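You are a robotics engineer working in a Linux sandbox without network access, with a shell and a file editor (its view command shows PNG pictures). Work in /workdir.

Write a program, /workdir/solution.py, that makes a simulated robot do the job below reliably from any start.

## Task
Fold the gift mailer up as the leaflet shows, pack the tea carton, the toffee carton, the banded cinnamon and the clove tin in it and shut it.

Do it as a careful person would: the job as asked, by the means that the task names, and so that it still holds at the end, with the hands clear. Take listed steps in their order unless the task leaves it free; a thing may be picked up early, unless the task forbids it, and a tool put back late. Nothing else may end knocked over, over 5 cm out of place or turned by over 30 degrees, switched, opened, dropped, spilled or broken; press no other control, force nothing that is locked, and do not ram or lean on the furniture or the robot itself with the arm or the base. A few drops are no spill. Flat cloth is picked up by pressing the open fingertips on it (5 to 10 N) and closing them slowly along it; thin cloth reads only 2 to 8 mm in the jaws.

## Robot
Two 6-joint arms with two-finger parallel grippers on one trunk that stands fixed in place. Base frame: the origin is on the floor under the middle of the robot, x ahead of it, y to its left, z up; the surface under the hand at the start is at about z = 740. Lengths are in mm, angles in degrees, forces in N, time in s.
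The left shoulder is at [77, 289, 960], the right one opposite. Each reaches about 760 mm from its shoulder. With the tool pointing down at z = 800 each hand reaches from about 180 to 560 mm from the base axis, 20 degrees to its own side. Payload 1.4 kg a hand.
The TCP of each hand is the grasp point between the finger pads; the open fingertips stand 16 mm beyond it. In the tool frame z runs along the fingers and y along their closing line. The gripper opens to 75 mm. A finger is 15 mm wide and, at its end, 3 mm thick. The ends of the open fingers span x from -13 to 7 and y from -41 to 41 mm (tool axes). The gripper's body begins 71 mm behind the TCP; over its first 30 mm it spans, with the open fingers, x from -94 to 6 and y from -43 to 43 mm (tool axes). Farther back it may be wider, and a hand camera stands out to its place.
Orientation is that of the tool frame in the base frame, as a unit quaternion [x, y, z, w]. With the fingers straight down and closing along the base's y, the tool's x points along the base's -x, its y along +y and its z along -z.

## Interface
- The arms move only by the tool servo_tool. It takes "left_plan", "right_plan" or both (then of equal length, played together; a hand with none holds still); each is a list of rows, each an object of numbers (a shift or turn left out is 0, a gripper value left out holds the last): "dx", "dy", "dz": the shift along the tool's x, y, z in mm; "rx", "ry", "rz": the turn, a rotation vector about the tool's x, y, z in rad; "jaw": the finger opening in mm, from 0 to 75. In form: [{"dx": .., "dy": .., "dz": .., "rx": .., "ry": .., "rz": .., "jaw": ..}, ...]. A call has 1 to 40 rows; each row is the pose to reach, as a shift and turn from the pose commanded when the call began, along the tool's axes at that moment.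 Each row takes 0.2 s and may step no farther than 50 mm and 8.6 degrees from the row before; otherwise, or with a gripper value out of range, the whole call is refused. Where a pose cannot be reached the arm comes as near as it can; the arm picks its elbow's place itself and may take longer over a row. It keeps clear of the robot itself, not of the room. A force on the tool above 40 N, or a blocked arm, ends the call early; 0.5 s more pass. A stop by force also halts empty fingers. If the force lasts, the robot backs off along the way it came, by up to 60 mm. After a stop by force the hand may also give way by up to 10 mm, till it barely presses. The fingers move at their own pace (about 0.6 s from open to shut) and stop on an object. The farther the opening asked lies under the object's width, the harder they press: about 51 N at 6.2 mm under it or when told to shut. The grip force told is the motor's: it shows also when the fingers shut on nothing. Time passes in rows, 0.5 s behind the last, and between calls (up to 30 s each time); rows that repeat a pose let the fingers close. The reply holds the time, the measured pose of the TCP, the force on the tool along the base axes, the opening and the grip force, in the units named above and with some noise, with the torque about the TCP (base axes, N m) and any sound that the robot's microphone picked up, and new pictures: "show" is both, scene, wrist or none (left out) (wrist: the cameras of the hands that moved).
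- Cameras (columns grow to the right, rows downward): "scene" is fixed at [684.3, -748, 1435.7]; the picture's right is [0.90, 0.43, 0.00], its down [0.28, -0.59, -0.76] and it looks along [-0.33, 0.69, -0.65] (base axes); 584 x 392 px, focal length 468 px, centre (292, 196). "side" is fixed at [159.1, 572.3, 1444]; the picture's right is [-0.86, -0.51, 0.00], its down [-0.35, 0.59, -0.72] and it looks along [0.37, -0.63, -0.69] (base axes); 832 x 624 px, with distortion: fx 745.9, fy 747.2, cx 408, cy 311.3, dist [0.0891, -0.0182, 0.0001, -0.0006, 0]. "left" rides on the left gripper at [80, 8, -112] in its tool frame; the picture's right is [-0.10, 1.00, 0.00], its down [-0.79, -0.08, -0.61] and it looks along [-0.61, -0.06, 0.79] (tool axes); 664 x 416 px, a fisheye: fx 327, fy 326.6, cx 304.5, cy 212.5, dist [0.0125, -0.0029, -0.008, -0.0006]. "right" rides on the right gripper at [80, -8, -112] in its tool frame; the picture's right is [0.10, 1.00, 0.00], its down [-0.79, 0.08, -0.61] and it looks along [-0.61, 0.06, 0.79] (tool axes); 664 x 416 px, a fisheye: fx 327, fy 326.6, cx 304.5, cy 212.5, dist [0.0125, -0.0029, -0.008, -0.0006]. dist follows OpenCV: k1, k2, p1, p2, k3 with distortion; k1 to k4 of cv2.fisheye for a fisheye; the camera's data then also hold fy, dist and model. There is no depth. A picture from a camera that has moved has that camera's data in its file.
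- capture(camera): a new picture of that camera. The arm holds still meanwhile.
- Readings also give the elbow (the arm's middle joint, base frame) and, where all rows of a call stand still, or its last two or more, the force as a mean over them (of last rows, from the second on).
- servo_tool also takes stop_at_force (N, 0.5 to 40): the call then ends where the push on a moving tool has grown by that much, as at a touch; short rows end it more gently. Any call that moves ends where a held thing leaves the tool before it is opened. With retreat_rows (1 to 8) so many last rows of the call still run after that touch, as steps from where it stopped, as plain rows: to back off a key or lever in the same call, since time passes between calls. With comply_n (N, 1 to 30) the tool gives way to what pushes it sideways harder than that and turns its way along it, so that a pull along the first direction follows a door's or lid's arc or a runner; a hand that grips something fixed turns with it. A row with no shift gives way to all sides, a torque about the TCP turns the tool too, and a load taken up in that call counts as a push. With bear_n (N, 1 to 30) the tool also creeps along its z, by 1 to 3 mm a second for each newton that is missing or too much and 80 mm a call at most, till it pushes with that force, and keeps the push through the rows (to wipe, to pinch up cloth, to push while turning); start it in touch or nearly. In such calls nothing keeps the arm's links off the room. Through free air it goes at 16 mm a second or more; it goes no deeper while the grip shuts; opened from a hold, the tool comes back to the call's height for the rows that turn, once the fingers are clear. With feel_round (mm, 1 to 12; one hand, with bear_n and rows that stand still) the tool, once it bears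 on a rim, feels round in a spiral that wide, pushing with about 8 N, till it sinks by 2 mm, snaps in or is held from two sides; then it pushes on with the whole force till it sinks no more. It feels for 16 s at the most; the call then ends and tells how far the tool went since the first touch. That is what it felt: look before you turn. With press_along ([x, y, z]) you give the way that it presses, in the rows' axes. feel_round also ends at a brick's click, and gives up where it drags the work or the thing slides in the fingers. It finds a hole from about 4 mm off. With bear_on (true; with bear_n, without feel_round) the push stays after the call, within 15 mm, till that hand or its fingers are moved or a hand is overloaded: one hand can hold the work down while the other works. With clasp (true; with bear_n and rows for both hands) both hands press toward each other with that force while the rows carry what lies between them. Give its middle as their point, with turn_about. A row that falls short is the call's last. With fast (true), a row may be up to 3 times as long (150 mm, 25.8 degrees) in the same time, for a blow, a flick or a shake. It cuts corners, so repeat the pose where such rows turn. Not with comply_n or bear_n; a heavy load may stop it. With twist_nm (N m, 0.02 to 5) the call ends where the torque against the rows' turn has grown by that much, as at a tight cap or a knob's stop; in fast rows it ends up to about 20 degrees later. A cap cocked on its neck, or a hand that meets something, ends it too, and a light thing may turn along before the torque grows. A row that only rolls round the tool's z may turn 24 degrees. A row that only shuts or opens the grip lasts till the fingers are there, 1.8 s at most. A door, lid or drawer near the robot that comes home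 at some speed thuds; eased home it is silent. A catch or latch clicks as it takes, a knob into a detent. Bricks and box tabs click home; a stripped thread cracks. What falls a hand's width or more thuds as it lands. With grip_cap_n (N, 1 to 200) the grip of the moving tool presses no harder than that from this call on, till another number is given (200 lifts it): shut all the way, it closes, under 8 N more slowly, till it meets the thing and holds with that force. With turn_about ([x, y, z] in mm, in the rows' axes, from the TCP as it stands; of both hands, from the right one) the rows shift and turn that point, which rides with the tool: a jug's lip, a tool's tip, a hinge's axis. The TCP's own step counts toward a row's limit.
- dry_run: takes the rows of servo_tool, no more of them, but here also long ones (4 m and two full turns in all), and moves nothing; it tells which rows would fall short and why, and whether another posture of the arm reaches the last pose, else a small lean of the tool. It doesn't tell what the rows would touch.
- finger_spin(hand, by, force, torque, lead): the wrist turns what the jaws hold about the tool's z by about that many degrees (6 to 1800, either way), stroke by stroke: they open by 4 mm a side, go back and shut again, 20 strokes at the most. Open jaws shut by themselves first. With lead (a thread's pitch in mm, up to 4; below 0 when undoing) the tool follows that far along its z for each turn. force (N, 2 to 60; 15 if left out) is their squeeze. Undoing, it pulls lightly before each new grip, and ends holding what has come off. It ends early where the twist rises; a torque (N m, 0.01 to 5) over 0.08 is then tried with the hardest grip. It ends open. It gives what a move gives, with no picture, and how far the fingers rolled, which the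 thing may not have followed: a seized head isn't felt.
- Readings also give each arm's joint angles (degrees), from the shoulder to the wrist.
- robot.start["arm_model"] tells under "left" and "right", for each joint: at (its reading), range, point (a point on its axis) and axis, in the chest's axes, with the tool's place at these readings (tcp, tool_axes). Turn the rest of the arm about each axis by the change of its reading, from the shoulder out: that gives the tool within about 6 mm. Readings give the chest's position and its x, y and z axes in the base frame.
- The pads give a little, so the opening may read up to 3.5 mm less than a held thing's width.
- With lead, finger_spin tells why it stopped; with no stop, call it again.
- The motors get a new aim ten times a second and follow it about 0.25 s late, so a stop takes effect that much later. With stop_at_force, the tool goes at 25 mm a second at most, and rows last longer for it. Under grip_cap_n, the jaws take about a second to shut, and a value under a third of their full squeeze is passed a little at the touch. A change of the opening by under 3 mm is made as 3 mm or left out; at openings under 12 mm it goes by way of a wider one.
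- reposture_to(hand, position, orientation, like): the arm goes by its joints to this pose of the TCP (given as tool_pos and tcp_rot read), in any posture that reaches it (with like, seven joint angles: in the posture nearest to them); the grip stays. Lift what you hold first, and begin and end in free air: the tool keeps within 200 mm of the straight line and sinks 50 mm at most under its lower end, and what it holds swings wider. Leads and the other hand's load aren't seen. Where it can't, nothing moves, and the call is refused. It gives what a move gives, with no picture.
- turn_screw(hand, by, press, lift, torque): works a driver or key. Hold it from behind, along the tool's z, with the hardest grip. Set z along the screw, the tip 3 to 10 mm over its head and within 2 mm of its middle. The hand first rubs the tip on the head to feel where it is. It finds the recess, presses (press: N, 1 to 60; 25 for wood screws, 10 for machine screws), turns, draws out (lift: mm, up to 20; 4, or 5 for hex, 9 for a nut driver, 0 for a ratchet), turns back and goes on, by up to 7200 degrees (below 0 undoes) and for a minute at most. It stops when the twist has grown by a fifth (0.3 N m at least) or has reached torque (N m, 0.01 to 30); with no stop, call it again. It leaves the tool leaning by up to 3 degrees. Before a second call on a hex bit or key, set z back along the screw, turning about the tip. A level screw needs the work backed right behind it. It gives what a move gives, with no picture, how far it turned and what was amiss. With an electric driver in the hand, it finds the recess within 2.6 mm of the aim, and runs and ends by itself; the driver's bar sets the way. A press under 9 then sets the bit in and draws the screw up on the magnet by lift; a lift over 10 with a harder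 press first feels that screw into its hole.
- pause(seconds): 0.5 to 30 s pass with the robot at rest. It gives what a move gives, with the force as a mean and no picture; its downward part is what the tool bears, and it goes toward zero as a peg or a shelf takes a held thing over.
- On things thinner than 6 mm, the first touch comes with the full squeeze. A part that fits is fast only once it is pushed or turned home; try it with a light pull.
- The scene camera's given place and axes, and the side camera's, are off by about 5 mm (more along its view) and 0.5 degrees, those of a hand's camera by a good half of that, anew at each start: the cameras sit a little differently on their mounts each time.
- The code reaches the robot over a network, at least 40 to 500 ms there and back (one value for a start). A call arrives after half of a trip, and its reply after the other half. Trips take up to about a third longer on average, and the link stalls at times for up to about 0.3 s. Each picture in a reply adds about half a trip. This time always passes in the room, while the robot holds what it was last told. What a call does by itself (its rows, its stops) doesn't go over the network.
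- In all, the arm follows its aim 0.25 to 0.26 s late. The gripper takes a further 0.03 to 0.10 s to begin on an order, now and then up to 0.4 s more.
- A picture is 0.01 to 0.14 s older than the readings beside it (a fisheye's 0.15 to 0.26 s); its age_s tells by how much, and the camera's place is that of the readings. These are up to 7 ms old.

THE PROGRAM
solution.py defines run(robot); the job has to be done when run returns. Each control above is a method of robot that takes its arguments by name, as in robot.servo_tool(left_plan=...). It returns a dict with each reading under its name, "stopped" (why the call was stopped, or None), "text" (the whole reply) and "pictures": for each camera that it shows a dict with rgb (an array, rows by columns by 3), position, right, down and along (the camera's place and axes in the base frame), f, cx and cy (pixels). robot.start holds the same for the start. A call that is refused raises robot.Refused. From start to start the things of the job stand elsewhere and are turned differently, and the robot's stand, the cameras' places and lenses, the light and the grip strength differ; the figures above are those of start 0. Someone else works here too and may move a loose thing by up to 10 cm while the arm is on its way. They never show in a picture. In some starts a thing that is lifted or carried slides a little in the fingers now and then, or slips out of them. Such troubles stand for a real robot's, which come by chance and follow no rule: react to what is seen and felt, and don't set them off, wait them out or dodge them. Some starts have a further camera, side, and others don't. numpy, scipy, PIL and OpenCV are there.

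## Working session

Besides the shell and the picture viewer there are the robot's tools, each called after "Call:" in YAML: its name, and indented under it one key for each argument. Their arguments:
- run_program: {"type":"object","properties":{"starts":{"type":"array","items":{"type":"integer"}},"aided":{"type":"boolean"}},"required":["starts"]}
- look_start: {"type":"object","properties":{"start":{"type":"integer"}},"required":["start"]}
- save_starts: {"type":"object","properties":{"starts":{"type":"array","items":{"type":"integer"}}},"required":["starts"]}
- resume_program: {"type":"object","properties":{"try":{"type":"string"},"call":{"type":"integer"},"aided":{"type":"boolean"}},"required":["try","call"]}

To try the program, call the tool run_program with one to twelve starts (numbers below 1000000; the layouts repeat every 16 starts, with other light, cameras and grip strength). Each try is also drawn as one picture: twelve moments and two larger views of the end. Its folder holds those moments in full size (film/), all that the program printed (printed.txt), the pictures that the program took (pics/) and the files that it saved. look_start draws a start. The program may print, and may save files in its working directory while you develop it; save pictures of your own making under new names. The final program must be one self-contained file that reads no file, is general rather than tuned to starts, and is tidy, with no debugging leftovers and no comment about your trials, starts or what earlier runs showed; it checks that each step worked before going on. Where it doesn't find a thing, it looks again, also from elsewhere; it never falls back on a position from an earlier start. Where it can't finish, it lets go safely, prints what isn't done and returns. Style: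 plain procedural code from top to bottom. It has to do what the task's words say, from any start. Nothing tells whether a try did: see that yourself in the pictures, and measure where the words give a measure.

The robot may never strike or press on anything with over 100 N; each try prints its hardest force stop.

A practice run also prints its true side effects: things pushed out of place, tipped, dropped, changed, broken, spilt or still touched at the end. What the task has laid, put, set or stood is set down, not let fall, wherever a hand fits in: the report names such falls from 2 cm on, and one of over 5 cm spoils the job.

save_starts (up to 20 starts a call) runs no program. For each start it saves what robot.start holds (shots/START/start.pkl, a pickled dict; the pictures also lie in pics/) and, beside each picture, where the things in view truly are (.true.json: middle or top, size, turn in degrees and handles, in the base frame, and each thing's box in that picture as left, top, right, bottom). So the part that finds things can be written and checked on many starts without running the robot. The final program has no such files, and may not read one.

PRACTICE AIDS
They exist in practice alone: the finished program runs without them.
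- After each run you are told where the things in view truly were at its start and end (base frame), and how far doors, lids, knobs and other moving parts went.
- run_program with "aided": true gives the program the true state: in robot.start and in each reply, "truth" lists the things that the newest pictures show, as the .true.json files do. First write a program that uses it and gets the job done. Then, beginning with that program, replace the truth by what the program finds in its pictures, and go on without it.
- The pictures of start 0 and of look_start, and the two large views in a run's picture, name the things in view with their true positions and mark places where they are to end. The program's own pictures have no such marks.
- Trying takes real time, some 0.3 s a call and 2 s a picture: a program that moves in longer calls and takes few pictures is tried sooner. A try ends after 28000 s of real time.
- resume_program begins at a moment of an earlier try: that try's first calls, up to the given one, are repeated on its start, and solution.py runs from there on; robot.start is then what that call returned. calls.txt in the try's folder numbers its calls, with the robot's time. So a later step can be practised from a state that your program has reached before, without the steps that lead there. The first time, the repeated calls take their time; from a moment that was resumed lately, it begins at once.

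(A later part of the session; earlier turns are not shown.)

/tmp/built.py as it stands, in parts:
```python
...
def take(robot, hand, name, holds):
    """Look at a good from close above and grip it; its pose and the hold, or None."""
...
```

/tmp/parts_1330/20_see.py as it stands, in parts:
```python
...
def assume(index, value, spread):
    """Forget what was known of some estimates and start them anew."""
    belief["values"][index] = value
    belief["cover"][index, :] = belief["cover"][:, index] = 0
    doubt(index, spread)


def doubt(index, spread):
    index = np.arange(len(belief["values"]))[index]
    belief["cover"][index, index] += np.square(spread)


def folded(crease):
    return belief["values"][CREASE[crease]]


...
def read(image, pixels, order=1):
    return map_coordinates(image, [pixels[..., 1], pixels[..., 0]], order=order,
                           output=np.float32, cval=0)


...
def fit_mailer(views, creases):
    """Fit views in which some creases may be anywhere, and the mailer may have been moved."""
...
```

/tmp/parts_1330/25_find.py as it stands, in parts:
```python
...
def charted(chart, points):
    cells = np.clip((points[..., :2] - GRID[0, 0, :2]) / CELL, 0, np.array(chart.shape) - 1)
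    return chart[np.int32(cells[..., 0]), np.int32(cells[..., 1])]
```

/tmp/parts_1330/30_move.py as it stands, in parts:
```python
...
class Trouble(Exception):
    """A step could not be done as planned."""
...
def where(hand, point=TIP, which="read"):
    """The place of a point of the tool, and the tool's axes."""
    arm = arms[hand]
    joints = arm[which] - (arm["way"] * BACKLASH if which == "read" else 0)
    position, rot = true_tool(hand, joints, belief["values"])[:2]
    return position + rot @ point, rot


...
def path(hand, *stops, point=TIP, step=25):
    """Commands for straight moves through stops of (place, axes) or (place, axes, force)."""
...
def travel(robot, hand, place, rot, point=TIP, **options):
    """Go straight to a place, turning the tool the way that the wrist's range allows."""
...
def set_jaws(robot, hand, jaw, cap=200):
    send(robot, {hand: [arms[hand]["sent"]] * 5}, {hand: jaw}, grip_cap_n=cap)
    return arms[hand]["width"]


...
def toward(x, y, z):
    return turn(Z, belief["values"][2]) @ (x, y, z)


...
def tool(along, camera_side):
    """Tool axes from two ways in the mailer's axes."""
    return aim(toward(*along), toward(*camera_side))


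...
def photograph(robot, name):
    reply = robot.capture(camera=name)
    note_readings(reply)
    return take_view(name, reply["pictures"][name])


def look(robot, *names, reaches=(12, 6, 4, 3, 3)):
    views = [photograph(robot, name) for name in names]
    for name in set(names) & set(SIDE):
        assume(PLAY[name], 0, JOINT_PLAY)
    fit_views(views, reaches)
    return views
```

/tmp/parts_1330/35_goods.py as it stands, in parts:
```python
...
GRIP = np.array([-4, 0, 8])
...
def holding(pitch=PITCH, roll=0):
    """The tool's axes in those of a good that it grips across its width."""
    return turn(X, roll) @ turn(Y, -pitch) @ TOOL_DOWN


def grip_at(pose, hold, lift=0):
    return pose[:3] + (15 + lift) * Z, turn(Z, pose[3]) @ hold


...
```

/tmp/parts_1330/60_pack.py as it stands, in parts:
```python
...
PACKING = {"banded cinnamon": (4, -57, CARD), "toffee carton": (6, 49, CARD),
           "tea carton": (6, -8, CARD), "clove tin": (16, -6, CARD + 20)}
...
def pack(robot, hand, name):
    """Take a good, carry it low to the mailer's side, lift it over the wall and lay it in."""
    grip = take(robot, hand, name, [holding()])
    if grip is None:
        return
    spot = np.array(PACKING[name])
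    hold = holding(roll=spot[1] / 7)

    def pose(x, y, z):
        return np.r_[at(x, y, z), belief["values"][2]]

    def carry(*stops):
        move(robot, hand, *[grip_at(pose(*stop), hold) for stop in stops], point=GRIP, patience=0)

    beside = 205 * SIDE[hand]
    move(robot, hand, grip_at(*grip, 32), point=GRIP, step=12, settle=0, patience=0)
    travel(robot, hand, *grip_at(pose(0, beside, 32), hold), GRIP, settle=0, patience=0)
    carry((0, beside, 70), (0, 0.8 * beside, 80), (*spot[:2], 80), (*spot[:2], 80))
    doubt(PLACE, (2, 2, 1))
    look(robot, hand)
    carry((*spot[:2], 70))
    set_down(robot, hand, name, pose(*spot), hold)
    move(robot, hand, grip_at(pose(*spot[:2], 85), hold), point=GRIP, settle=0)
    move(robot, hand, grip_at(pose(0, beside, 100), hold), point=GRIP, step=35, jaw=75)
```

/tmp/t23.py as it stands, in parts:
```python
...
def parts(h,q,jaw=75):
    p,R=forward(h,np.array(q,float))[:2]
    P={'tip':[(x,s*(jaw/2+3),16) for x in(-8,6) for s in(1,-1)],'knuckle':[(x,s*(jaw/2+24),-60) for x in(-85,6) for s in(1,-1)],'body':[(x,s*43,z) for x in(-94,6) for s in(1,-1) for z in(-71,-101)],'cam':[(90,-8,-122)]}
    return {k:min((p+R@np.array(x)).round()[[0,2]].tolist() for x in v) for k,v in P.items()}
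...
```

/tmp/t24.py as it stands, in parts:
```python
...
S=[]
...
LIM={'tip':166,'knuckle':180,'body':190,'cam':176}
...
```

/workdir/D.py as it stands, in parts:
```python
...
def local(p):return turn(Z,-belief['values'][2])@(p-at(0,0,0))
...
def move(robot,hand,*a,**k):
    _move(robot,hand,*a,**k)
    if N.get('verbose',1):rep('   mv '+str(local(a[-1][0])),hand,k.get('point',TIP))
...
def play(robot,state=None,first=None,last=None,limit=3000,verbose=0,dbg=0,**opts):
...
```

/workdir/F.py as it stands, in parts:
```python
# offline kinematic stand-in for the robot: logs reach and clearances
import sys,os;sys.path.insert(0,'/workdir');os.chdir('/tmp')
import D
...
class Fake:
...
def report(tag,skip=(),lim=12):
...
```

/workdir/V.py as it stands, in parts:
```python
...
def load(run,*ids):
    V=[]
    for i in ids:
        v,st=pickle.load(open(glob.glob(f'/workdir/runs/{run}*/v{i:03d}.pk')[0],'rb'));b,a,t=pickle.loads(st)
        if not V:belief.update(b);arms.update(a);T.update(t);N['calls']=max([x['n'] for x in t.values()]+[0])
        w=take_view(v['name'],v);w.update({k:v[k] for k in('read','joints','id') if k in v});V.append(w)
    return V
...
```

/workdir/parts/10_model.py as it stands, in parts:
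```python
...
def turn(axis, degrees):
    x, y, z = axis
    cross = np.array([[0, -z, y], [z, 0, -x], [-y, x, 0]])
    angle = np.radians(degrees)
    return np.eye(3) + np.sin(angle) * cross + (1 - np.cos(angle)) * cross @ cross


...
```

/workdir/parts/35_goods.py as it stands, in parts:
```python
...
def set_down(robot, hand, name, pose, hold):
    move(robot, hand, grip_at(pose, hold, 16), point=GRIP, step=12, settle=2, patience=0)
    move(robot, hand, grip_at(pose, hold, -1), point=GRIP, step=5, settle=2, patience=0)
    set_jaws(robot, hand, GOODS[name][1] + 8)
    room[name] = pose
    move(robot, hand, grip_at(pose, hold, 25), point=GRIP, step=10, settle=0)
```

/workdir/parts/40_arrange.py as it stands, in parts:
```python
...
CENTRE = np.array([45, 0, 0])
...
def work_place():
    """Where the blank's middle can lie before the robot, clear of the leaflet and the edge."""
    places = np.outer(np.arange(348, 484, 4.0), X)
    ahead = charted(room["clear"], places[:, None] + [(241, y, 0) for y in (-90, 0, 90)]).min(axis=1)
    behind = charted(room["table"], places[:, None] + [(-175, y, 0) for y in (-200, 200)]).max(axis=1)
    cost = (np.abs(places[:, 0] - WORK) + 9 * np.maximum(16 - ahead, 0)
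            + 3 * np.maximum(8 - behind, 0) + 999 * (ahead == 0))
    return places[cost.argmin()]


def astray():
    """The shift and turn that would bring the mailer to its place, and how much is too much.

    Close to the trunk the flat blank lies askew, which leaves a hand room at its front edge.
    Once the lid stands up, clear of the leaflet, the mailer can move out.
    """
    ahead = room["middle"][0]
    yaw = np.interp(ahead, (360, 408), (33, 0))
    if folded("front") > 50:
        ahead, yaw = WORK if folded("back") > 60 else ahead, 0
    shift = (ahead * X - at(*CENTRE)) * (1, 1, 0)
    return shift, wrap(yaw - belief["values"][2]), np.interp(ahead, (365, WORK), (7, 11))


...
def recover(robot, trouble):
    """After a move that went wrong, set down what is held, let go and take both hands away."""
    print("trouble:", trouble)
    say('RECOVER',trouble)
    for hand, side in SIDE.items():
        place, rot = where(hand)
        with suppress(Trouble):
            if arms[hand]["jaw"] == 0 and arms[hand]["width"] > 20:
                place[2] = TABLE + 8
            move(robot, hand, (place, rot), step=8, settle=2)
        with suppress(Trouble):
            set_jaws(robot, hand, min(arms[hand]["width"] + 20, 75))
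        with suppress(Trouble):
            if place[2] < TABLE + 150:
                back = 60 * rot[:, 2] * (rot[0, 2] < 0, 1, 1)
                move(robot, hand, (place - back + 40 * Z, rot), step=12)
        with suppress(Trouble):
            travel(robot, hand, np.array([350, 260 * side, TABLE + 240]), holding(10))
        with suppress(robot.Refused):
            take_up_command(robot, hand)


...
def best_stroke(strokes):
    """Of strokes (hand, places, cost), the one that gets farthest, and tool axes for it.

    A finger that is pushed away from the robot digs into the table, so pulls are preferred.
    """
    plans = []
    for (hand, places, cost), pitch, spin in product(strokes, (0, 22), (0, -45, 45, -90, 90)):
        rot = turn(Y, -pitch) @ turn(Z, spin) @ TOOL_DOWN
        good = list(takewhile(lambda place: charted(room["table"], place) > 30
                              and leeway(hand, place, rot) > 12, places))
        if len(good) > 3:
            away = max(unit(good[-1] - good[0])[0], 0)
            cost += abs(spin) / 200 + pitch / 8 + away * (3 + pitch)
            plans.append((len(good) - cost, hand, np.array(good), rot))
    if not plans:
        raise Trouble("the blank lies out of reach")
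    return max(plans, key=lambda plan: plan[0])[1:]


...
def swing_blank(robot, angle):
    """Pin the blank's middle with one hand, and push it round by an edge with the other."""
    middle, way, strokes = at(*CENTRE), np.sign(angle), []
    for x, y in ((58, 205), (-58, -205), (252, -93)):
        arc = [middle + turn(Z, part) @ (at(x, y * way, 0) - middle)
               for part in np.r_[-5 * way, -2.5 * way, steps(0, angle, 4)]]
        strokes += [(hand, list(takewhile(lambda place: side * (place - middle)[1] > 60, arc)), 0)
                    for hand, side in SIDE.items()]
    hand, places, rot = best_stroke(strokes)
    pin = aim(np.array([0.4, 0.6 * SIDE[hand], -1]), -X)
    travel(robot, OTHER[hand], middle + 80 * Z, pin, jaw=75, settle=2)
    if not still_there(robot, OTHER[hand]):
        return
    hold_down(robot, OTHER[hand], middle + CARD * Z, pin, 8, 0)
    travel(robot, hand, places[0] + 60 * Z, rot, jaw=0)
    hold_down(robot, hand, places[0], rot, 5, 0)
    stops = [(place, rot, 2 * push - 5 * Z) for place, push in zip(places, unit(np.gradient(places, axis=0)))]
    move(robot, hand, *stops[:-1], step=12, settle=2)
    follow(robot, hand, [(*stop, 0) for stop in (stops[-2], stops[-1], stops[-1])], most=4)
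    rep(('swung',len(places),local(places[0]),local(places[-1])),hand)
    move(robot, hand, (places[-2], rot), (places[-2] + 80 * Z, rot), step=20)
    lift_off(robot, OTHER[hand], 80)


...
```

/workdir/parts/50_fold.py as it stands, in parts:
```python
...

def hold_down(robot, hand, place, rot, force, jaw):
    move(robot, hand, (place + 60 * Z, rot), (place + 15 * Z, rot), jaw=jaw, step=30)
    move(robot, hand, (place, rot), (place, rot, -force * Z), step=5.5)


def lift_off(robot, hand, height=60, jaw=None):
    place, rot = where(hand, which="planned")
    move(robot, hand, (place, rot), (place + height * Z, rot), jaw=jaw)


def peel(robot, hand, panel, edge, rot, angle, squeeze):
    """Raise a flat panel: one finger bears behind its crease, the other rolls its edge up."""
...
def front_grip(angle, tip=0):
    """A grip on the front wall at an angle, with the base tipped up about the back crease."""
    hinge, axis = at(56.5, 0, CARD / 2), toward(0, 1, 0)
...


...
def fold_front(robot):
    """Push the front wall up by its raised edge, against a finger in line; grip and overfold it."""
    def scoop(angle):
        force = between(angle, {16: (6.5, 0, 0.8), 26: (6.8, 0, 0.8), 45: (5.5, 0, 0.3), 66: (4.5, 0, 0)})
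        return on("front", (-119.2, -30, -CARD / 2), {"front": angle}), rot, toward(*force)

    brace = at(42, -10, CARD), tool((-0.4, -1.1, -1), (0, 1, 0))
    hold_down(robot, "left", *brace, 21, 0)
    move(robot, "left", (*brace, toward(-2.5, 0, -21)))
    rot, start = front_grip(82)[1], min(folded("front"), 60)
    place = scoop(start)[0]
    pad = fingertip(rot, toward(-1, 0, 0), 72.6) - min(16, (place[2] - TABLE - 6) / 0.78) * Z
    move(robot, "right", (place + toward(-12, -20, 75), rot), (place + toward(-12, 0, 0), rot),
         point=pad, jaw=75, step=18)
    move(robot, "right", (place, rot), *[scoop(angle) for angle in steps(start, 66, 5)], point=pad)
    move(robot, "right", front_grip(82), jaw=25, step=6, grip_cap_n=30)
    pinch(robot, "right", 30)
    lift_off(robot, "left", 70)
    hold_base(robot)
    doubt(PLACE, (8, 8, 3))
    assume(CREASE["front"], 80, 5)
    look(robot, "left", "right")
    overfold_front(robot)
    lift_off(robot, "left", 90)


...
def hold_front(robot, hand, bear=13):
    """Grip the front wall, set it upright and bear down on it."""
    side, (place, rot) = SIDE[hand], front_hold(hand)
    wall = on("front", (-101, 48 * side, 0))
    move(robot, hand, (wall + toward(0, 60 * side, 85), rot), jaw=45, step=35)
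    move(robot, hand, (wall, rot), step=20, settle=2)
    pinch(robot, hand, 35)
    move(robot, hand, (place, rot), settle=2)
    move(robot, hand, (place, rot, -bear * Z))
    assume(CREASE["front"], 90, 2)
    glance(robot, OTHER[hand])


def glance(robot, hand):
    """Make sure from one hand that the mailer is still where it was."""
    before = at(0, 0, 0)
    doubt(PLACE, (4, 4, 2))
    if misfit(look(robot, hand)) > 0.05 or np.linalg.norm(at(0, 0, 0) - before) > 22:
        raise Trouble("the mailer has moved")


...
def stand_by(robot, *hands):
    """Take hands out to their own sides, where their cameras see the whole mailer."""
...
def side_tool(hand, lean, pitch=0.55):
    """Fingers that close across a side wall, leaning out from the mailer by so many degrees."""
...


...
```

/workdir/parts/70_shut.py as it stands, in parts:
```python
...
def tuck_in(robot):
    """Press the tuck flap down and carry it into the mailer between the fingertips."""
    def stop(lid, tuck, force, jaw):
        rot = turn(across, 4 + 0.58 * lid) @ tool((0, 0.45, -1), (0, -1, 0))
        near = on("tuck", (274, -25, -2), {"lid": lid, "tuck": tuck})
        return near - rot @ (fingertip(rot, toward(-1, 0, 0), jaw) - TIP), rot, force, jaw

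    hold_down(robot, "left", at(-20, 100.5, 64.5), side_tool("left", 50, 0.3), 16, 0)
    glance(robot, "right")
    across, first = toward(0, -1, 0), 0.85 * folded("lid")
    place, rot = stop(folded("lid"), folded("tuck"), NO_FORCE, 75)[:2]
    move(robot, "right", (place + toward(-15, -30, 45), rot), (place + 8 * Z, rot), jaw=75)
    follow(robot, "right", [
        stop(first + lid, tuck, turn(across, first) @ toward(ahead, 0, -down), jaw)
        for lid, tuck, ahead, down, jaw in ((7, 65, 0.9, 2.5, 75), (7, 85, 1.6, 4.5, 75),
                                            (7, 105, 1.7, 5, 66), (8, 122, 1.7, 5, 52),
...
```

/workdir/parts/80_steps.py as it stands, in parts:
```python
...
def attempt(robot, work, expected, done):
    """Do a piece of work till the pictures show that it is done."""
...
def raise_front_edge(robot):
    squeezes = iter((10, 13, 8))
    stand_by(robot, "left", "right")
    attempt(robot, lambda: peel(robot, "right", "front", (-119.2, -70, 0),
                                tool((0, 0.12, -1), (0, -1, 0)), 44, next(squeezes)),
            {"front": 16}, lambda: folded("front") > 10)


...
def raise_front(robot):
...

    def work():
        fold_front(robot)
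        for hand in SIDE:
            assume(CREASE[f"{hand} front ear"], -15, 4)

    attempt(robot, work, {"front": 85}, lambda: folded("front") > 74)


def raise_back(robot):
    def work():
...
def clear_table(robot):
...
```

```bash
cd /workdir && cp -r parts /tmp/parts_1420 && python - <<'E'
import re
def sub(f,a,b,n=1):
    s=open('parts/'+f).read();assert s.count(a)>=1,(f,a);assert n==0 or s.count(a)==n,(f,a,s.count(a));open('parts/'+f,'w').write(s.replace(a,b))
sub('40_arrange.py','9 * np.maximum(16 - ahead, 0)','9 * np.maximum(10 - ahead, 0)')
sub('40_arrange.py','(360, 408), (33, 0)','(368, 424), (34, 0)')
sub('40_arrange.py','charted(room["table"], place) > 30','charted(room["table"], place) > 18')
sub('40_arrange.py','''    for x, y in ((58, 205), (-58, -205), (252, -93)):''','''    for x, y, cost in ((58, 205, 0), (-58, -205, 0), (252, -93, 0), (-116, -116, 5), (-80, 152, 7),
                       (188, -146, 7)):''')
sub('40_arrange.py','''        strokes += [(hand, list(takewhile(lambda place: side * (place - middle)[1] > 60, arc)), 0)
                    for hand, side in SIDE.items()]''','''        strokes += [(hand, list(takewhile(lambda place: side * (place - middle)[1] > 60, arc)), cost)
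                    for hand, side in SIDE.items()]''')
sub('50_fold.py','''def hold_down(robot, hand, place, rot, force, jaw):
    move(robot, hand, (place + 60 * Z, rot), (place + 15 * Z, rot), jaw=jaw, step=30)''','''def hold_down(robot, hand, place, rot, force, jaw, aside=0):
    move(robot, hand, (place + 60 * Z + aside, rot), (place + 15 * Z, rot), jaw=jaw, step=30)''')
sub('50_fold.py','''def lift_off(robot, hand, height=60, jaw=None):
    place, rot = where(hand, which="planned")
    move(robot, hand, (place, rot), (place + height * Z, rot), jaw=jaw)''','''def lift_off(robot, hand, height=60, aside=0):
    place, rot = where(hand, which="planned")
    move(robot, hand, (place, rot), (place + height * Z + aside, rot))''')
sub('50_fold.py','(-119.2, -30, -CARD / 2)','(-119.2, -38, -CARD / 2)')
sub('50_fold.py','at(42, -10, CARD)','at(42, -18, CARD)')
sub('50_fold.py','''    move(robot, "right", (place + toward(-12, -20, 75), rot), (place + toward(-12, 0, 0), rot),
         point=pad, jaw=75, step=18)''','''    move(robot, "right", *[(place + toward(-11, *way), front_grip(90)[1]) for way in ((-20, 75), (0, 0))],
         point=pad, jaw=75, step=18)''')
sub('70_shut.py','''    hold_down(robot, "left", at(-20, 100.5, 64.5), side_tool("left", 50, 0.3), 16, 0)''','''    aside = toward(0, 70, 0)
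    hold_down(robot, "left", at(-15, 100.5, 64.5), side_tool("left", 50, 0.1), 16, 0, aside)''')
sub('70_shut.py','''    lift_off(robot, "left", 70)
    follow''','''    lift_off(robot, "left", 70, aside)
    follow''')
sub('80_steps.py','''    squeezes = iter((10, 13, 8))
    stand_by(robot, "left", "right")
    attempt(robot, lambda: peel(robot, "right", "front", (-119.2, -70, 0),
                                tool((0, 0.12, -1), (0, -1, 0)), 44, next(squeezes)),
            {"front": 16}, lambda: folded("front") > 10)''','''    def work():
        hand = "left" if belief["values"][2] > 10 else "right"
        rot = tool((0, -0.12 * SIDE[hand], -1), (0, SIDE[hand], 0))
        peel(robot, hand, "front", (-119.2, -66, 0), rot, 44, next(squeezes))

    squeezes = iter((10, 13, 8))
    stand_by(robot, "left", "right")
    attempt(robot, work, {"front": 16}, lambda: folded("front") > 10)''')
E
grep -n "lift_off(.*jaw" parts/*.py; cd /tmp; cat > t27.py <<'E'
import sys;sys.path.insert(0,'/workdir')
from F import *
st=pickle.load(open('/workdir/runs/088_start42/clear_table.pkl','rb'));room.update(st[4])
bs=D.best_stroke
class Got(Exception):pass
def best(s):
    h,p,R=bs(s);raise Got(h[0],len(p),local(p[0]).round()[:2].tolist())
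D.best_stroke=best
for m in((445,-11),(437,15)):
  out=[]
  for yaw in range(-180,180,15):
    if yaw==0:continue
    c=np.r_[m,0]-turn(Z,yaw)@CENTRE;r=Fake(c[0],c[1],yaw,clear=False)
    try:swing_blank(r,-yaw)
    except (Got,Trouble) as e:out.append(f'{yaw}:{e.args}')
  print(m,' '.join(out).replace("'",'').replace('.0',''))
E
time python t27.py
```

```text
(445, -11) -180:(l, 30, [-125, -102]) -165:(l, 26, [-125, -102]) -150:(l, 22, [-125, -102]) -135:(l, 18, [-125, -102]) -120:(l, 15, [-125, -102]) -105:(r, 21, [243, -111]) -90:(l, 26, [-66, 162]) -75:(l, 22, [-66, 162]) -60:(l, 19, [-66, 162]) -45:(l, 15, [76, 203]) -30:(l, 11, [76, 203]) -15:(l, 7, [76, 203]) 15:(r, 7, [76, -203]) 30:(r, 11, [76, -203]) 45:(r, 15, [76, -203]) 60:(r, 19, [-66, -162]) 75:(r, 20, [-66, -162]) 90:(r, 26, [-66, -162]) 105:(l, 20, [243, 111]) 120:(r, 20, [-125, 102]) 135:(r, 23, [-125, 102]) 150:(r, 27, [-125, 102]) 165:(r, 27, [-125, 102])
(437, 15) -180:(l, 29, [-125, -102]) -165:(l, 25, [-125, -102]) -150:(l, 21, [-125, -102]) -135:(l, 18, [-125, -102]) -120:(l, 14, [-125, -102]) -105:(r, 21, [243, -111]) -90:(l, 26, [-66, 162]) -75:(l, 20, [-66, 162]) -60:(l, 19, [-66, 162]) -45:(l, 15, [76, 203]) -30:(l, 11, [76, 203]) -15:(l, 7, [76, 203]) 15:(r, 7, [76, -203]) 30:(r, 11, [76, -203]) 45:(r, 15, [76, -203]) 60:(r, 19, [-66, -162]) 75:(r, 22, [-66, -162]) 90:(r, 26, [-66, -162]) 105:(r, 16, [-125, 102]) 120:(r, 20, [-125, 102]) 135:(r, 23, [-125, 102]) 150:(r, 27, [-125, 102]) 165:(r, 26, [-125, 102])
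real	0m18.125s
user	0m17.877s
sys	0m0.184s
```

```bash
cd /workdir && python - <<'E'
def sub(f,a,b,n=1):
    s=open('parts/'+f).read();assert s.count(a)>=1,(f,a);assert n==0 or s.count(a)==n,(f,a,s.count(a));open('parts/'+f,'w').write(s.replace(a,b))
sub('40_arrange.py','''(252, -93, 0), (-116, -116, 5), (-80, 152, 7),
                       (188, -146, 7)):''','''(252, -93, 0), (-120, -118, 10),
                       (-90, 155, 12), (188, -149, 12)):''')
sub('40_arrange.py','''        if len(good) > 3:''','''        if len(good) > 3:''')
E
cd /tmp && python t27.py; sed -n '/^def find_good/,/^def /p;/^def corners/,/^def /p;/^def fit_good/,/^def /p' /workdir/parts/25_find.py; sed -n '/^def covered/,/^def /p;/^def fit_outline/,/^def /p' /workdir/parts/20_see.py
```

```text
(445, -11) -180:(l, 21, [-75, -195]) -165:(l, 17, [-75, -195]) -150:(l, 13, [-75, -195]) -135:(l, 9, [-75, -195]) -120:(l, 5, [-75, -195]) -105:(r, 21, [243, -111]) -90:(r, 18, [243, -111]) -75:(r, 14, [243, -111]) -60:(r, 11, [243, -111]) -45:(l, 15, [76, 203]) -30:(l, 11, [76, 203]) -15:(l, 7, [76, 203]) 15:(r, 7, [76, -203]) 30:(r, 11, [76, -203]) 45:(r, 15, [76, -203]) 60:(r, 19, [-76, -166]) 75:(l, 14, [243, 111]) 90:(l, 18, [243, 111]) 105:(l, 20, [243, 111]) 120:(r, 20, [-130, 103]) 135:(r, 23, [-130, 103]) 150:(r, 27, [-130, 103]) 165:(r, 17, [-75, 195])
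(437, 15) -180:(l, 20, [-75, -195]) -165:(l, 16, [-75, -195]) -150:(l, 12, [-75, -195]) -135:(l, 8, [-75, -195]) -120:(l, 5, [-75, -195]) -105:(r, 21, [243, -111]) -90:(r, 18, [243, -111]) -75:(r, 14, [243, -111]) -60:(r, 11, [243, -111]) -45:(l, 15, [76, 203]) -30:(l, 11, [76, 203]) -15:(l, 7, [76, 203]) 15:(r, 7, [76, -203]) 30:(r, 11, [76, -203]) 45:(r, 15, [76, -203]) 60:(l, 11, [243, 111]) 75:(l, 15, [243, 111]) 90:(l, 19, [243, 111]) 105:(r, 16, [-130, 103]) 120:(r, 20, [-130, 103]) 135:(r, 23, [-130, 103]) 150:(r, 27, [-130, 103]) 165:(r, 17, [-75, 195])
def corners(name, pose):
    length, width, height = GOODS[name]
    angles = np.radians(np.arange(45, 405, 22.5 if length == width else 90))
    ring = np.c_[np.cos(angles), np.sin(angles), 0 * angles]
    foot = ring / ring.max() * (length / 2, width / 2, 0) @ turn(Z, pose[3]).T + pose[:3]
    return np.r_[foot, foot + height * Z]


def fit_good(view, name, pose):
def fit_good(view, name, pose):
    """The pose near a guess where a good's outline best covers its colour, and how well."""
    camera = true_camera(view, belief["values"])
    own = np.uint8(view["kind"] == KIND[name])
    ground = (view["kind"] == KIND["table"]) | cv2.erode(view["card"], np.ones((5, 5)))

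    def shares(pose):
        hull = cv2.convexHull(np.int32(project(view, camera, corners(name, pose)) * 16))
        mask = cv2.fillConvexPoly(np.zeros_like(own), hull, 1, shift=4)
        return np.array([cv2.countNonZero(mask & own), cv2.countNonZero(mask & ground),
                         cv2.contourArea(hull) / 256 + 1])

    for size in (8, 8, 4, 2, 1, 1):
        for way in np.array([(0, 0, 0, 3), (1, 0, 0, 0), (0, 1, 0, 0)]):
            trials = pose + np.outer((0, 1, -1, 2, -2, 3, -3, 4, -4), way * size / 2 * (1, 1, 1, 1.8))
            pose = max(trials, key=lambda trial: shares(trial) @ (1, -1, 0))
    own, ground, area = shares(pose)
    return pose, (own - ground / 2) / area


def find_good(views, name, floor=0, near=None, within=140):
def find_good(views, name, floor=0, near=None, within=140):
    """Search views for a good that lies on the table or on card; None if it isn't seen."""
    scores = []
    for view in views:
        kinds = from_above(view, floor + 15)
        own = kinds == KIND[name]
        score = around(own, 0, 36) * (around(kinds <= KIND["card"], 56, 76) - 2 * around(own, 56, 76))
        if near is not None:
            score *= np.linalg.norm((GRID - near)[..., :2], axis=2) < within
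        scores.append(score)
    total = np.sum(scores, axis=0) * (room["table"] > -10)
    cell = np.unravel_index(total.argmax(), total.shape)
    guess = np.r_[GRID[cell][:2], TABLE + floor, 0]
    pose, quality = max((fit_good(view, name, guess) for view, score in zip(views, scores)
                         if score[cell] > 0.02), key=lambda fit: fit[1], default=(None, 0))
    return pose if quality > 0.22 else None


def find_blank(views):
def covered(view, camera, values):
    """How much card and how much table lies inside the mailer's outline, in square mm."""
    rots, shifts = panel_frames(values)
    points = np.einsum("nij,nj->ni", rots[RIM_PANEL], RIM_POINT) + shifts[RIM_PANEL]
    rims = np.int32(np.round(project(view, camera, points) * 16))
    mask = np.zeros(view["card"].shape, np.uint8)
    for number in range(len(NAMES)):
        cv2.fillPoly(mask, [rims[RIM_PANEL == number]], 255, shift=4)
    scale = view["f"] / np.linalg.norm(camera[0] - at(0, 0, 0))
    return np.array([cv2.countNonZero(mask & view[kind]) for kind in ("card", "table")]) / scale**2


def misfit(views):
def fit_outline(views):
    """Move the much doubted estimates till the mailer's outline covers the card that is seen."""
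    start, spread = belief["values"].copy(), np.sqrt(np.diag(belief["cover"]))
    loose = np.flatnonzero(spread[:len(NAMES) + 2] > 3.5)
    cameras = [true_camera(view, start) for view in views]

    def score(values):
        card, table = sum(covered(view, camera, values) for view, camera in zip(views, cameras))
        return card - table - 25 * np.sum(((values - start) / spread)**2)

    best = start
    for size in (0.8, 0.5, 0.3, 0.2, 0.1, 0.1):
        for index in loose:
            trials = best + np.outer(np.arange(-3, 4) * size * spread[index],
                                     np.arange(len(best)) == index)
            best = max(trials, key=score)
    return best


def fit_views(views, reaches=(12, 6, 4, 3, 3)):
```

```bash
cd /workdir && cat > /tmp/ed.py <<'E'
def sub(f,a,b,n=1):
    f='/workdir/parts/'+f;s=open(f).read();assert s.count(a)>=1,(f,a);assert n==0 or s.count(a)==n,(f,a,s.count(a));open(f,'w').write(s.replace(a,b))
E
PYTHONPATH=/tmp python - <<'E'
from ed import sub
sub('60_pack.py','''    travel(robot, hand, *grip_at(pose(0, beside, 32), hold), GRIP, settle=0, patience=0)
    carry((0, beside, 70), (0, 0.8 * beside, 80), (*spot[:2], 80), (*spot[:2], 80))
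    doubt(PLACE, (2, 2, 1))
    look(robot, hand)
    carry((*spot[:2], 70))''','''    glance(robot, OTHER[hand])
    travel(robot, hand, *grip_at(pose(0, beside, 32), hold), GRIP, settle=0, patience=0)
    carry((0, beside, 82), (0, 0.85 * beside, 94), (*spot[:2], 94), (*spot[:2], 84))
    assume(PLAY[hand], 0, JOINT_PLAY)
    if not fit_mailer([photograph(robot, hand)], ()):
        raise Trouble("the mailer is not under the " + name)
    carry((*spot[:2], 78))''')
sub('35_goods.py','''    set_jaws(robot, hand, GOODS[name][1] + 8)
''','''    if where(hand, GRIP)[0][2] > grip_at(pose, hold, 16)[0][2]:
        raise Trouble("something lies under the " + name)
    set_jaws(robot, hand, GOODS[name][1] + 8)
''')
sub('40_arrange.py','''            if arms[hand]["jaw"] == 0 and arms[hand]["width"] > 20:
                place[2] = TABLE + 8
''','''            if arms[hand]["jaw"] == 0 and arms[hand]["width"] > 24:
                if np.linalg.norm((place - at(0, 0, 0))[:2]) < 170:
                    above, place = np.r_[place[:2], TABLE + 110], at(0, 230 * side, 110)
                    move(robot, hand, (above, rot), (place, rot))
                place[2] = TABLE + 8
''')
E
cat > solution.py <<'E'
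import sys;sys.path.insert(0,'/workdir')
from D import *
def run(robot):
    play(robot,limit=4500)
E
cd /tmp/x_start32 && python -c "
import sys;sys.path.insert(0,'/workdir');import solution" && cd /tmp && cat > t28.py <<'E'
from t24 import *
LIM['knuckle']=166
for x in(372,393,410):
    r=Fake(x,0,0,front=90,back=90,lo=90,lt=90,li=90,ro=90,rt=90,ri=90,lfe=90,lbe=90,rfe=90,rbe=90,lw=92,rw=92,tuck=41);stand_by(r,'left','right')
    S.clear();REC.clear();aside=toward(0,70,0)
    hold_down(r,"left", at(-15, 100.5, 64.5), side_tool("left", 50, 0.1), 16, 0, aside);lift_off(r,'left',70,aside)
    print(min((v[0]-LIM[k],k) for g,q,j in S for k,v in parts(g,q,j).items() if v[1]<905));report('hold')
    D.fit_mailer=lambda *a:True
    for n in PACKING:
      for h in SIDE:
        cr(lw=0,rw=0,tuck=0);stand_by(r,'left','right');pose=np.r_[430,400*SIDE[h],740,0];room[n]=pose
        move(r,h,grip_at(pose,holding()),point=GRIP);D.take=lambda *a:(pose,holding());REC.clear();pack(r,h,n);report(n[:3],skip=('base','table'),lim=8)
E
python t28.py 2>&1 | cut -c1-170
```

```text
(55.0, 'cam')
hold l n=28 room 37(J4) apart 321
ban l n=53 room 25(J3) apart 60 | front body 7@33 | rfe finger -1@33 | rbe finger 3@33 | ro finger -1@32 | rt finger -1@31 | ri finger -1@33
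ban r n=45 room 30(J3) apart 130 | front body 7@28 | rfe finger -1@27 | rbe finger 3@27 | ro finger -1@28 | rt finger -1@26 | ri finger -1@25
tof l n=46 room 30(J3) apart 125 | lfe finger -0@29 | lo finger 1@29 | lt finger -1@27 | li finger -1@26
tof r n=52 room 26(J3) apart 65 | lfe finger -0@32 | lo finger 1@32 | lt finger -1@30 | li finger -1@29
tea l n=51 room 28(J3) apart 90
tea r n=49 room 28(J3) apart 100
clo l n=49 room 28(J3) apart 93
clo r n=46 room 28(J3) apart 101
(76.0, 'cam')
hold l n=28 room 37(J4) apart 321
ban l n=53 room 30(J3) apart 61 | front body 7@33 | rfe finger -1@33 | rbe finger 3@33 | ro finger -1@32 | rt finger -1@31 | ri finger -1@30
ban r n=46 room 34(J3) apart 132 | front body 7@29 | rfe finger -1@29 | rbe finger 3@29 | ro finger -1@28 | rt finger -1@27 | ri finger -1@27
tof l n=46 room 34(J3) apart 127 | lfe finger -0@29 | lo finger 1@29 | lt finger -1@27 | li finger -1@27
tof r n=53 room 30(J3) apart 67 | lfe finger -0@33 | lo finger 1@33 | lt finger -1@31 | li finger -1@33
tea l n=51 room 32(J3) apart 92
tea r n=49 room 32(J3) apart 102
clo l n=49 room 32(J3) apart 96
clo r n=46 room 32(J3) apart 103
(92.0, 'cam')
hold l n=28 room 36(J4) apart 321
ban l n=53 room 34(J3) apart 63 | front body 7@33 | rfe finger -1@33 | rbe finger 3@33 | ro finger -1@32 | rt finger -1@31 | ri finger -1@33
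ban r n=45 room 37(J3) apart 133 | front body 7@28 | rfe finger -1@27 | rbe finger 3@27 | ro finger -1@28 | rt finger -1@26 | ri finger -1@27
tof l n=46 room 37(J3) apart 129 | lfe finger -0@29 | lo finger 1@29 | lt finger -1@27 | li finger -1@28
tof r n=53 room 34(J3) apart 69 | lfe finger -0@33 | lo finger 1@33 | lt finger -1@31 | li finger -1@32
tea l n=51 room 35(J3) apart 94
tea r n=49 room 35(J3) apart 104
clo l n=49 room 35(J3) apart 97
clo r n=47 room 35(J3) apart 105
```

```bash
cd /workdir && PYTHONPATH=/tmp python - <<'E'
from ed import sub
sub('60_pack.py','''    grip = take(robot, hand, name, [holding()])
''','''    stand_by(robot, OTHER[hand])
    grip = take(robot, hand, name, [holding()])
''')
E
cd /tmp/x_start32 && python -c "
import sys;sys.path.insert(0,'/workdir');import solution"
```

```text
(no output)
```

Call:
run_program:
  starts: [57,58,56,61,49,54,59,62,51,60]
  aided: true

```text
start 57: the program ran to its end; ended at 292 s after 150 calls; force stops 0; side effects: none; picture: runs/089_start57/film.png
truly, at the start (base frame, mm): gift mailer middle [247.0, -82.0, 741.0], turned -94.0 degrees; tea carton middle [313.0, 345.0, 750.0], turned 81.0 degrees; gift mailer inside top [251.0, -82.0, 743.0], turned -94.0 degrees; toffee carton middle [308.0, 219.0, 749.0], turned 25.0 degrees; banded cinnamon middle [482.0, -303.0, 749.0], turned -121.0 degrees; clove tin middle [382.0, -392.0, 749.0], turned -144.0 degrees; gift mailer left back ear middle [342.0, 36.0, 741.0], turned to 0.0 degrees (shut 90.0, open 0.0); gift mailer left wall top middle [259.0, 88.0, 741.0], turned to 0.0 degrees (shut 90.0, open 0.0); gift mailer left inner wall middle [262.0, 122.0, 741.0], turned to 0.0 degrees (shut 90.0, open 0.0);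 gift mailer left outer wall middle [257.0, 53.0, 741.0], turned to -0.0 degrees (shut 90.0, open 0.0); gift mailer left lid wing middle [430.0, 20.0, 741.0], turned to 0.0 degrees (shut 90.0, open 0.0); gift mailer left front ear middle [170.0, 49.0, 741.0], turned to -0.0 degrees (shut 90.0, open 0.0); gift mailer back wall middle [335.0, -88.0, 741.0], turned to -0.0 degrees (shut 90.0, open 0.0); gift mailer lid middle [421.0, -95.0, 741.0], turned to -0.0 degrees (shut 90.0, open 0.0); gift mailer front wall middle [159.0, -75.0, 741.0], turned to 0.0 degrees (shut 90.0, open 0.0); gift mailer tuck flap middle [503.0, -101.0, 741.0], turned to -0.0 degrees (shut 90.0, open 0.0)
truly, at the end (base frame, mm): gift mailer middle [315.0, -24.0, 741.0], turned -59.0 degrees; tea carton middle [352.0, 479.0, 750.0], turned 1.0 degrees; gift mailer inside top [318.0, -22.0, 743.0], turned -59.0 degrees; toffee carton middle [424.0, 385.0, 749.0], turned -1.0 degrees; banded cinnamon middle [490.0, -378.0, 749.0], turned 179.0 degrees; clove tin middle [382.0, -392.0, 749.0], turned -144.0 degrees; gift mailer left back ear middle [325.0, 128.0, 742.0], turned to 0.3 degrees (shut 90.0, open 0.0); gift mailer right front ear middle [305.0, -176.0, 742.0], turned to 0.1 degrees (shut 90.0, open 0.0); gift mailer left wall top middle [228.0, 122.0, 742.0], turned to -0.1 degrees (shut 90.0, open 0.0); gift mailer left inner wall middle [210.0, 151.0, 742.0], turned to 0.1 degrees (shut 90.0, open 0.0); gift mailer left outer wall middle [246.0, 92.0, 742.0], turned to 0.0 degrees (shut 90.0, open 0.0); gift mailer left lid wing middle [406.0, 165.0, 742.0], turned to 0.2 degrees (shut 90.0, open 0.0); gift mailer right inner wall middle [420.0, -199.0, 742.0], turned to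 -0.0 degrees (shut 90.0, open 0.0); gift mailer right wall top middle [402.0, -170.0, 742.0], turned to -0.1 degrees (shut 90.0, open 0.0); gift mailer right outer wall middle [385.0, -140.0, 742.0], turned to 0.1 degrees (shut 90.0, open 0.0); gift mailer back wall middle [391.0, 21.0, 742.0], turned to 0.0 degrees (shut 90.0, open 0.0)
truly, parts that move: gift mailer left back ear turns from 90 (shut) to 0 (open) degrees: 0 at the start, 0 to 0.3 on the way, 0.3 at the end; gift mailer left wall top turns from 90 (shut) to 0 (open) degrees: 0 at the start, -0.2 to 0 on the way, -0.1 at the end; gift mailer left inner wall turns from 90 (shut) to 0 (open) degrees: 0 at the start, 0 to 0.2 on the way, 0.1 at the end; gift mailer left outer wall turns from 90 (shut) to 0 (open) degrees: -0 at the start, -0 to 0.1 on the way, 0 at the end; gift mailer left lid wing turns from 90 (shut) to 0 (open) degrees: 0 at the start, 0 to 0.2 on the way, 0.2 at the end; gift mailer left front ear turns from 90 (shut) to 0 (open) degrees: -0 at the start, -0 to 0.3 on the way, 0.3 at the end; gift mailer back wall turns from 90 (shut) to 0 (open) degrees: -0 at the start, -0 to -0 on the way, 0 at the end; gift mailer lid turns from 90 (shut) to 0 (open) degrees: -0 at the start, -0 to 0.1 on the way, -0 at the end
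trouble: a move ended early (out of reach)
trouble: a move ended early (out of reach)
trouble: a move ended early (out of reach)

start 58: the program ran to its end; ended at 1388 s after 589 calls; force stops 0; side effects: none; picture: runs/089_start58/film.png
truly, at the start (base frame, mm): gift mailer middle [492.0, -68.0, 741.0], turned 83.0 degrees; tea carton middle [439.0, 275.0, 750.0], turned -55.0 degrees; gift mailer inside top [489.0, -68.0, 743.0], turned 83.0 degrees; toffee carton middle [566.0, 339.0, 749.0], turned 73.0 degrees; banded cinnamon middle [360.0, -338.0, 749.0], turned 104.0 degrees; clove tin middle [532.0, -465.0, 749.0], turned -7.0 degrees; gift mailer right lid wing middle [334.0, 68.0, 741.0], turned to 0.0 degrees (shut 90.0, open 0.0); gift mailer left lid wing middle [304.0, -160.0, 741.0], turned to 0.0 degrees (shut 90.0, open 0.0); gift mailer left back ear middle [391.0, -181.0, 741.0], turned to 0.0 degrees (shut 90.0, open 0.0); gift mailer right back ear middle [422.0, 67.0, 741.0], turned to 0.0 degrees (shut 90.0, open 0.0); gift mailer left wall top middle [471.0, -237.0, 741.0], turned to 0.0 degrees (shut 90.0, open 0.0); gift mailer lid middle [319.0, -46.0, 741.0], turned to -0.0 degrees (shut 90.0, open 0.0); gift mailer left inner wall middle [467.0, -271.0, 741.0], turned to 0.0 degrees (shut 90.0, open 0.0); gift mailer left outer wall middle [475.0, -202.0, 741.0], turned to -0.0 degrees (shut 90.0, open 0.0); gift mailer tuck flap middle [237.0, -36.0, 741.0], turned to -0.0 degrees (shut 90.0, open 0.0); gift mailer back wall middle [405.0, -57.0, 741.0], turned to -0.0 degrees (shut 90.0, open 0.0)
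truly, at the end (base frame, mm): gift mailer middle [411.0, -9.0, 741.0], turned -89.0 degrees; tea carton middle [416.0, -17.0, 753.0], turned 1.0 degrees; gift mailer inside top [415.0, -9.0, 743.0], turned -89.0 degrees; toffee carton middle [415.0, 43.0, 752.0], turned -1.0 degrees; banded cinnamon middle [363.0, -382.0, 749.0], turned 168.0 degrees; clove tin middle [421.0, -14.0, 772.0], turned -5.0 degrees; gift mailer right wall top middle [412.0, -109.0, 805.0], turned to 88.9 degrees (shut 90.0, open 0.0); gift mailer left wall top middle [410.0, 91.0, 805.0], turned to 83.1 degrees (shut 90.0, open 0.0); gift mailer right outer wall middle [412.0, -113.0, 773.0], turned to 89.6 degrees (shut 90.0, open 0.0); gift mailer right front ear middle [380.0, -110.0, 772.0], turned to 89.5 degrees (shut 90.0, open 0.0); gift mailer right lid wing middle [413.0, -100.0, 779.0], turned to 93.0 degrees (shut 90.0, open 0.0); gift mailer right inner wall middle [412.0, -105.0, 774.0], turned to 90.4 degrees (shut 90.0, open 0.0); gift mailer left outer wall middle [410.0, 94.0, 773.0], turned to 89.6 degrees (shut 90.0, open 0.0); gift mailer left front ear middle [378.0, 91.0, 772.0], turned to 89.5 degrees (shut 90.0, open 0.0); gift mailer left lid wing middle [411.0, 81.0, 779.0], turned to 94.0 degrees (shut 90.0, open 0.0); gift mailer left inner wall middle [410.0, 87.0, 774.0], turned to 96.2 degrees (shut 90.0, open 0.0)
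truly, parts that move: gift mailer right lid wing turns from 90 (shut) to 0 (open) degrees: 0 at the start, 0 to 155.8 on the way, 93 at the end; gift mailer left lid wing turns from 90 (shut) to 0 (open) degrees: 0 at the start, 0 to 157.6 on the way, 94 at the end; gift mailer left back ear turns from 90 (shut) to 0 (open) degrees: 0 at the start, -16.5 to 147.1 on the way, 89.5 at the end; gift mailer right back ear turns from 90 (shut) to 0 (open) degrees: 0 at the start, -34.8 to 152.4 on the way, 89.5 at the end; gift mailer left wall top turns from 90 (shut) to 0 (open) degrees: 0 at the start, -5.4 to 98.2 on the way, 83.1 at the end; gift mailer lid turns from 90 (shut) to 0 (open) degrees: -0 at the start, -1.9 to 91.3 on the way, 91.2 at the end; gift mailer left inner wall turns from 90 (shut) to 0 (open) degrees: 0 at the start, -0.1 to 108.6 on the way, 96.2 at the end; gift mailer left outer wall turns from 90 (shut) to 0 (open) degrees: -0 at the start, -0.2 to 90.4 on the way, 89.6 at the end
trouble: a move ended early (stopped in row 1 (right hand): the held thing left the tool; the commanded pose is now the measured one)

start 56: the program ran to its end; ended at 238 s after 118 calls; force stops 0; side effects: none; picture: runs/089_start56/film.png
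truly, at the start (base frame, mm): gift mailer middle [328.0, -11.0, 741.0], turned -110.0 degrees; tea carton middle [238.0, 322.0, 750.0], turned 132.0 degrees; gift mailer inside top [331.0, -12.0, 743.0], turned -110.0 degrees; toffee carton middle [463.0, 426.0, 749.0], turned 165.0 degrees; banded cinnamon middle [317.0, -309.0, 749.0], turned 25.0 degrees; clove tin middle [328.0, -389.0, 749.0], turned -161.0 degrees; gift mailer left wall top middle [385.0, 149.0, 741.0], turned to 0.0 degrees (shut 90.0, open 0.0); gift mailer left inner wall middle [397.0, 181.0, 741.0], turned to 0.0 degrees (shut 90.0, open 0.0); gift mailer left outer wall middle [374.0, 116.0, 741.0], turned to -0.0 degrees (shut 90.0, open 0.0); gift mailer left front ear middle [289.0, 136.0, 741.0], turned to -0.0 degrees (shut 90.0, open 0.0); gift mailer right outer wall middle [282.0, -138.0, 741.0], turned to -0.0 degrees (shut 90.0, open 0.0); gift mailer right back ear middle [367.0, -158.0, 741.0], turned to 0.0 degrees (shut 90.0, open 0.0); gift mailer left back ear middle [452.0, 77.0, 741.0], turned to 0.0 degrees (shut 90.0, open 0.0); gift mailer right wall top middle [270.0, -171.0, 741.0], turned to 0.0 degrees (shut 90.0, open 0.0); gift mailer back wall middle [411.0, -41.0, 741.0], turned to -0.0 degrees (shut 90.0, open 0.0); gift mailer right front ear middle [204.0, -99.0, 741.0], turned to -0.0 degrees (shut 90.0, open 0.0)
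truly, at the end (base frame, mm): gift mailer middle [349.0, -9.0, 741.0], turned -74.0 degrees; tea carton middle [361.0, 478.0, 750.0], turned 180.0 degrees; gift mailer inside top [353.0, -8.0, 743.0], turned -74.0 degrees; toffee carton middle [463.0, 426.0, 749.0], turned 165.0 degrees; banded cinnamon middle [444.0, -379.0, 749.0], turned 0.0 degrees; clove tin middle [328.0, -389.0, 749.0], turned -161.0 degrees; gift mailer left inner wall middle [293.0, 187.0, 742.0], turned to 0.1 degrees (shut 90.0, open 0.0); gift mailer left wall top middle [302.0, 154.0, 742.0], turned to -0.1 degrees (shut 90.0, open 0.0); gift mailer left outer wall middle [312.0, 121.0, 742.0], turned to 0.0 degrees (shut 90.0, open 0.0); gift mailer right front ear middle [300.0, -153.0, 742.0], turned to 0.1 degrees (shut 90.0, open 0.0); gift mailer right inner wall middle [405.0, -205.0, 742.0], turned to -0.0 degrees (shut 90.0, open 0.0); gift mailer left back ear middle [398.0, 135.0, 742.0], turned to 0.4 degrees (shut 90.0, open 0.0); gift mailer right wall top middle [395.0, -172.0, 742.0], turned to -0.0 degrees (shut 90.0, open 0.0); gift mailer right outer wall middle [386.0, -139.0, 742.0], turned to 0.3 degrees (shut 90.0, open 0.0); gift mailer left front ear middle [231.0, 87.0, 742.0], turned to 0.1 degrees (shut 90.0, open 0.0); gift mailer left lid wing middle [485.0, 150.0, 742.0], turned to 0.2 degrees (shut 90.0, open 0.0)
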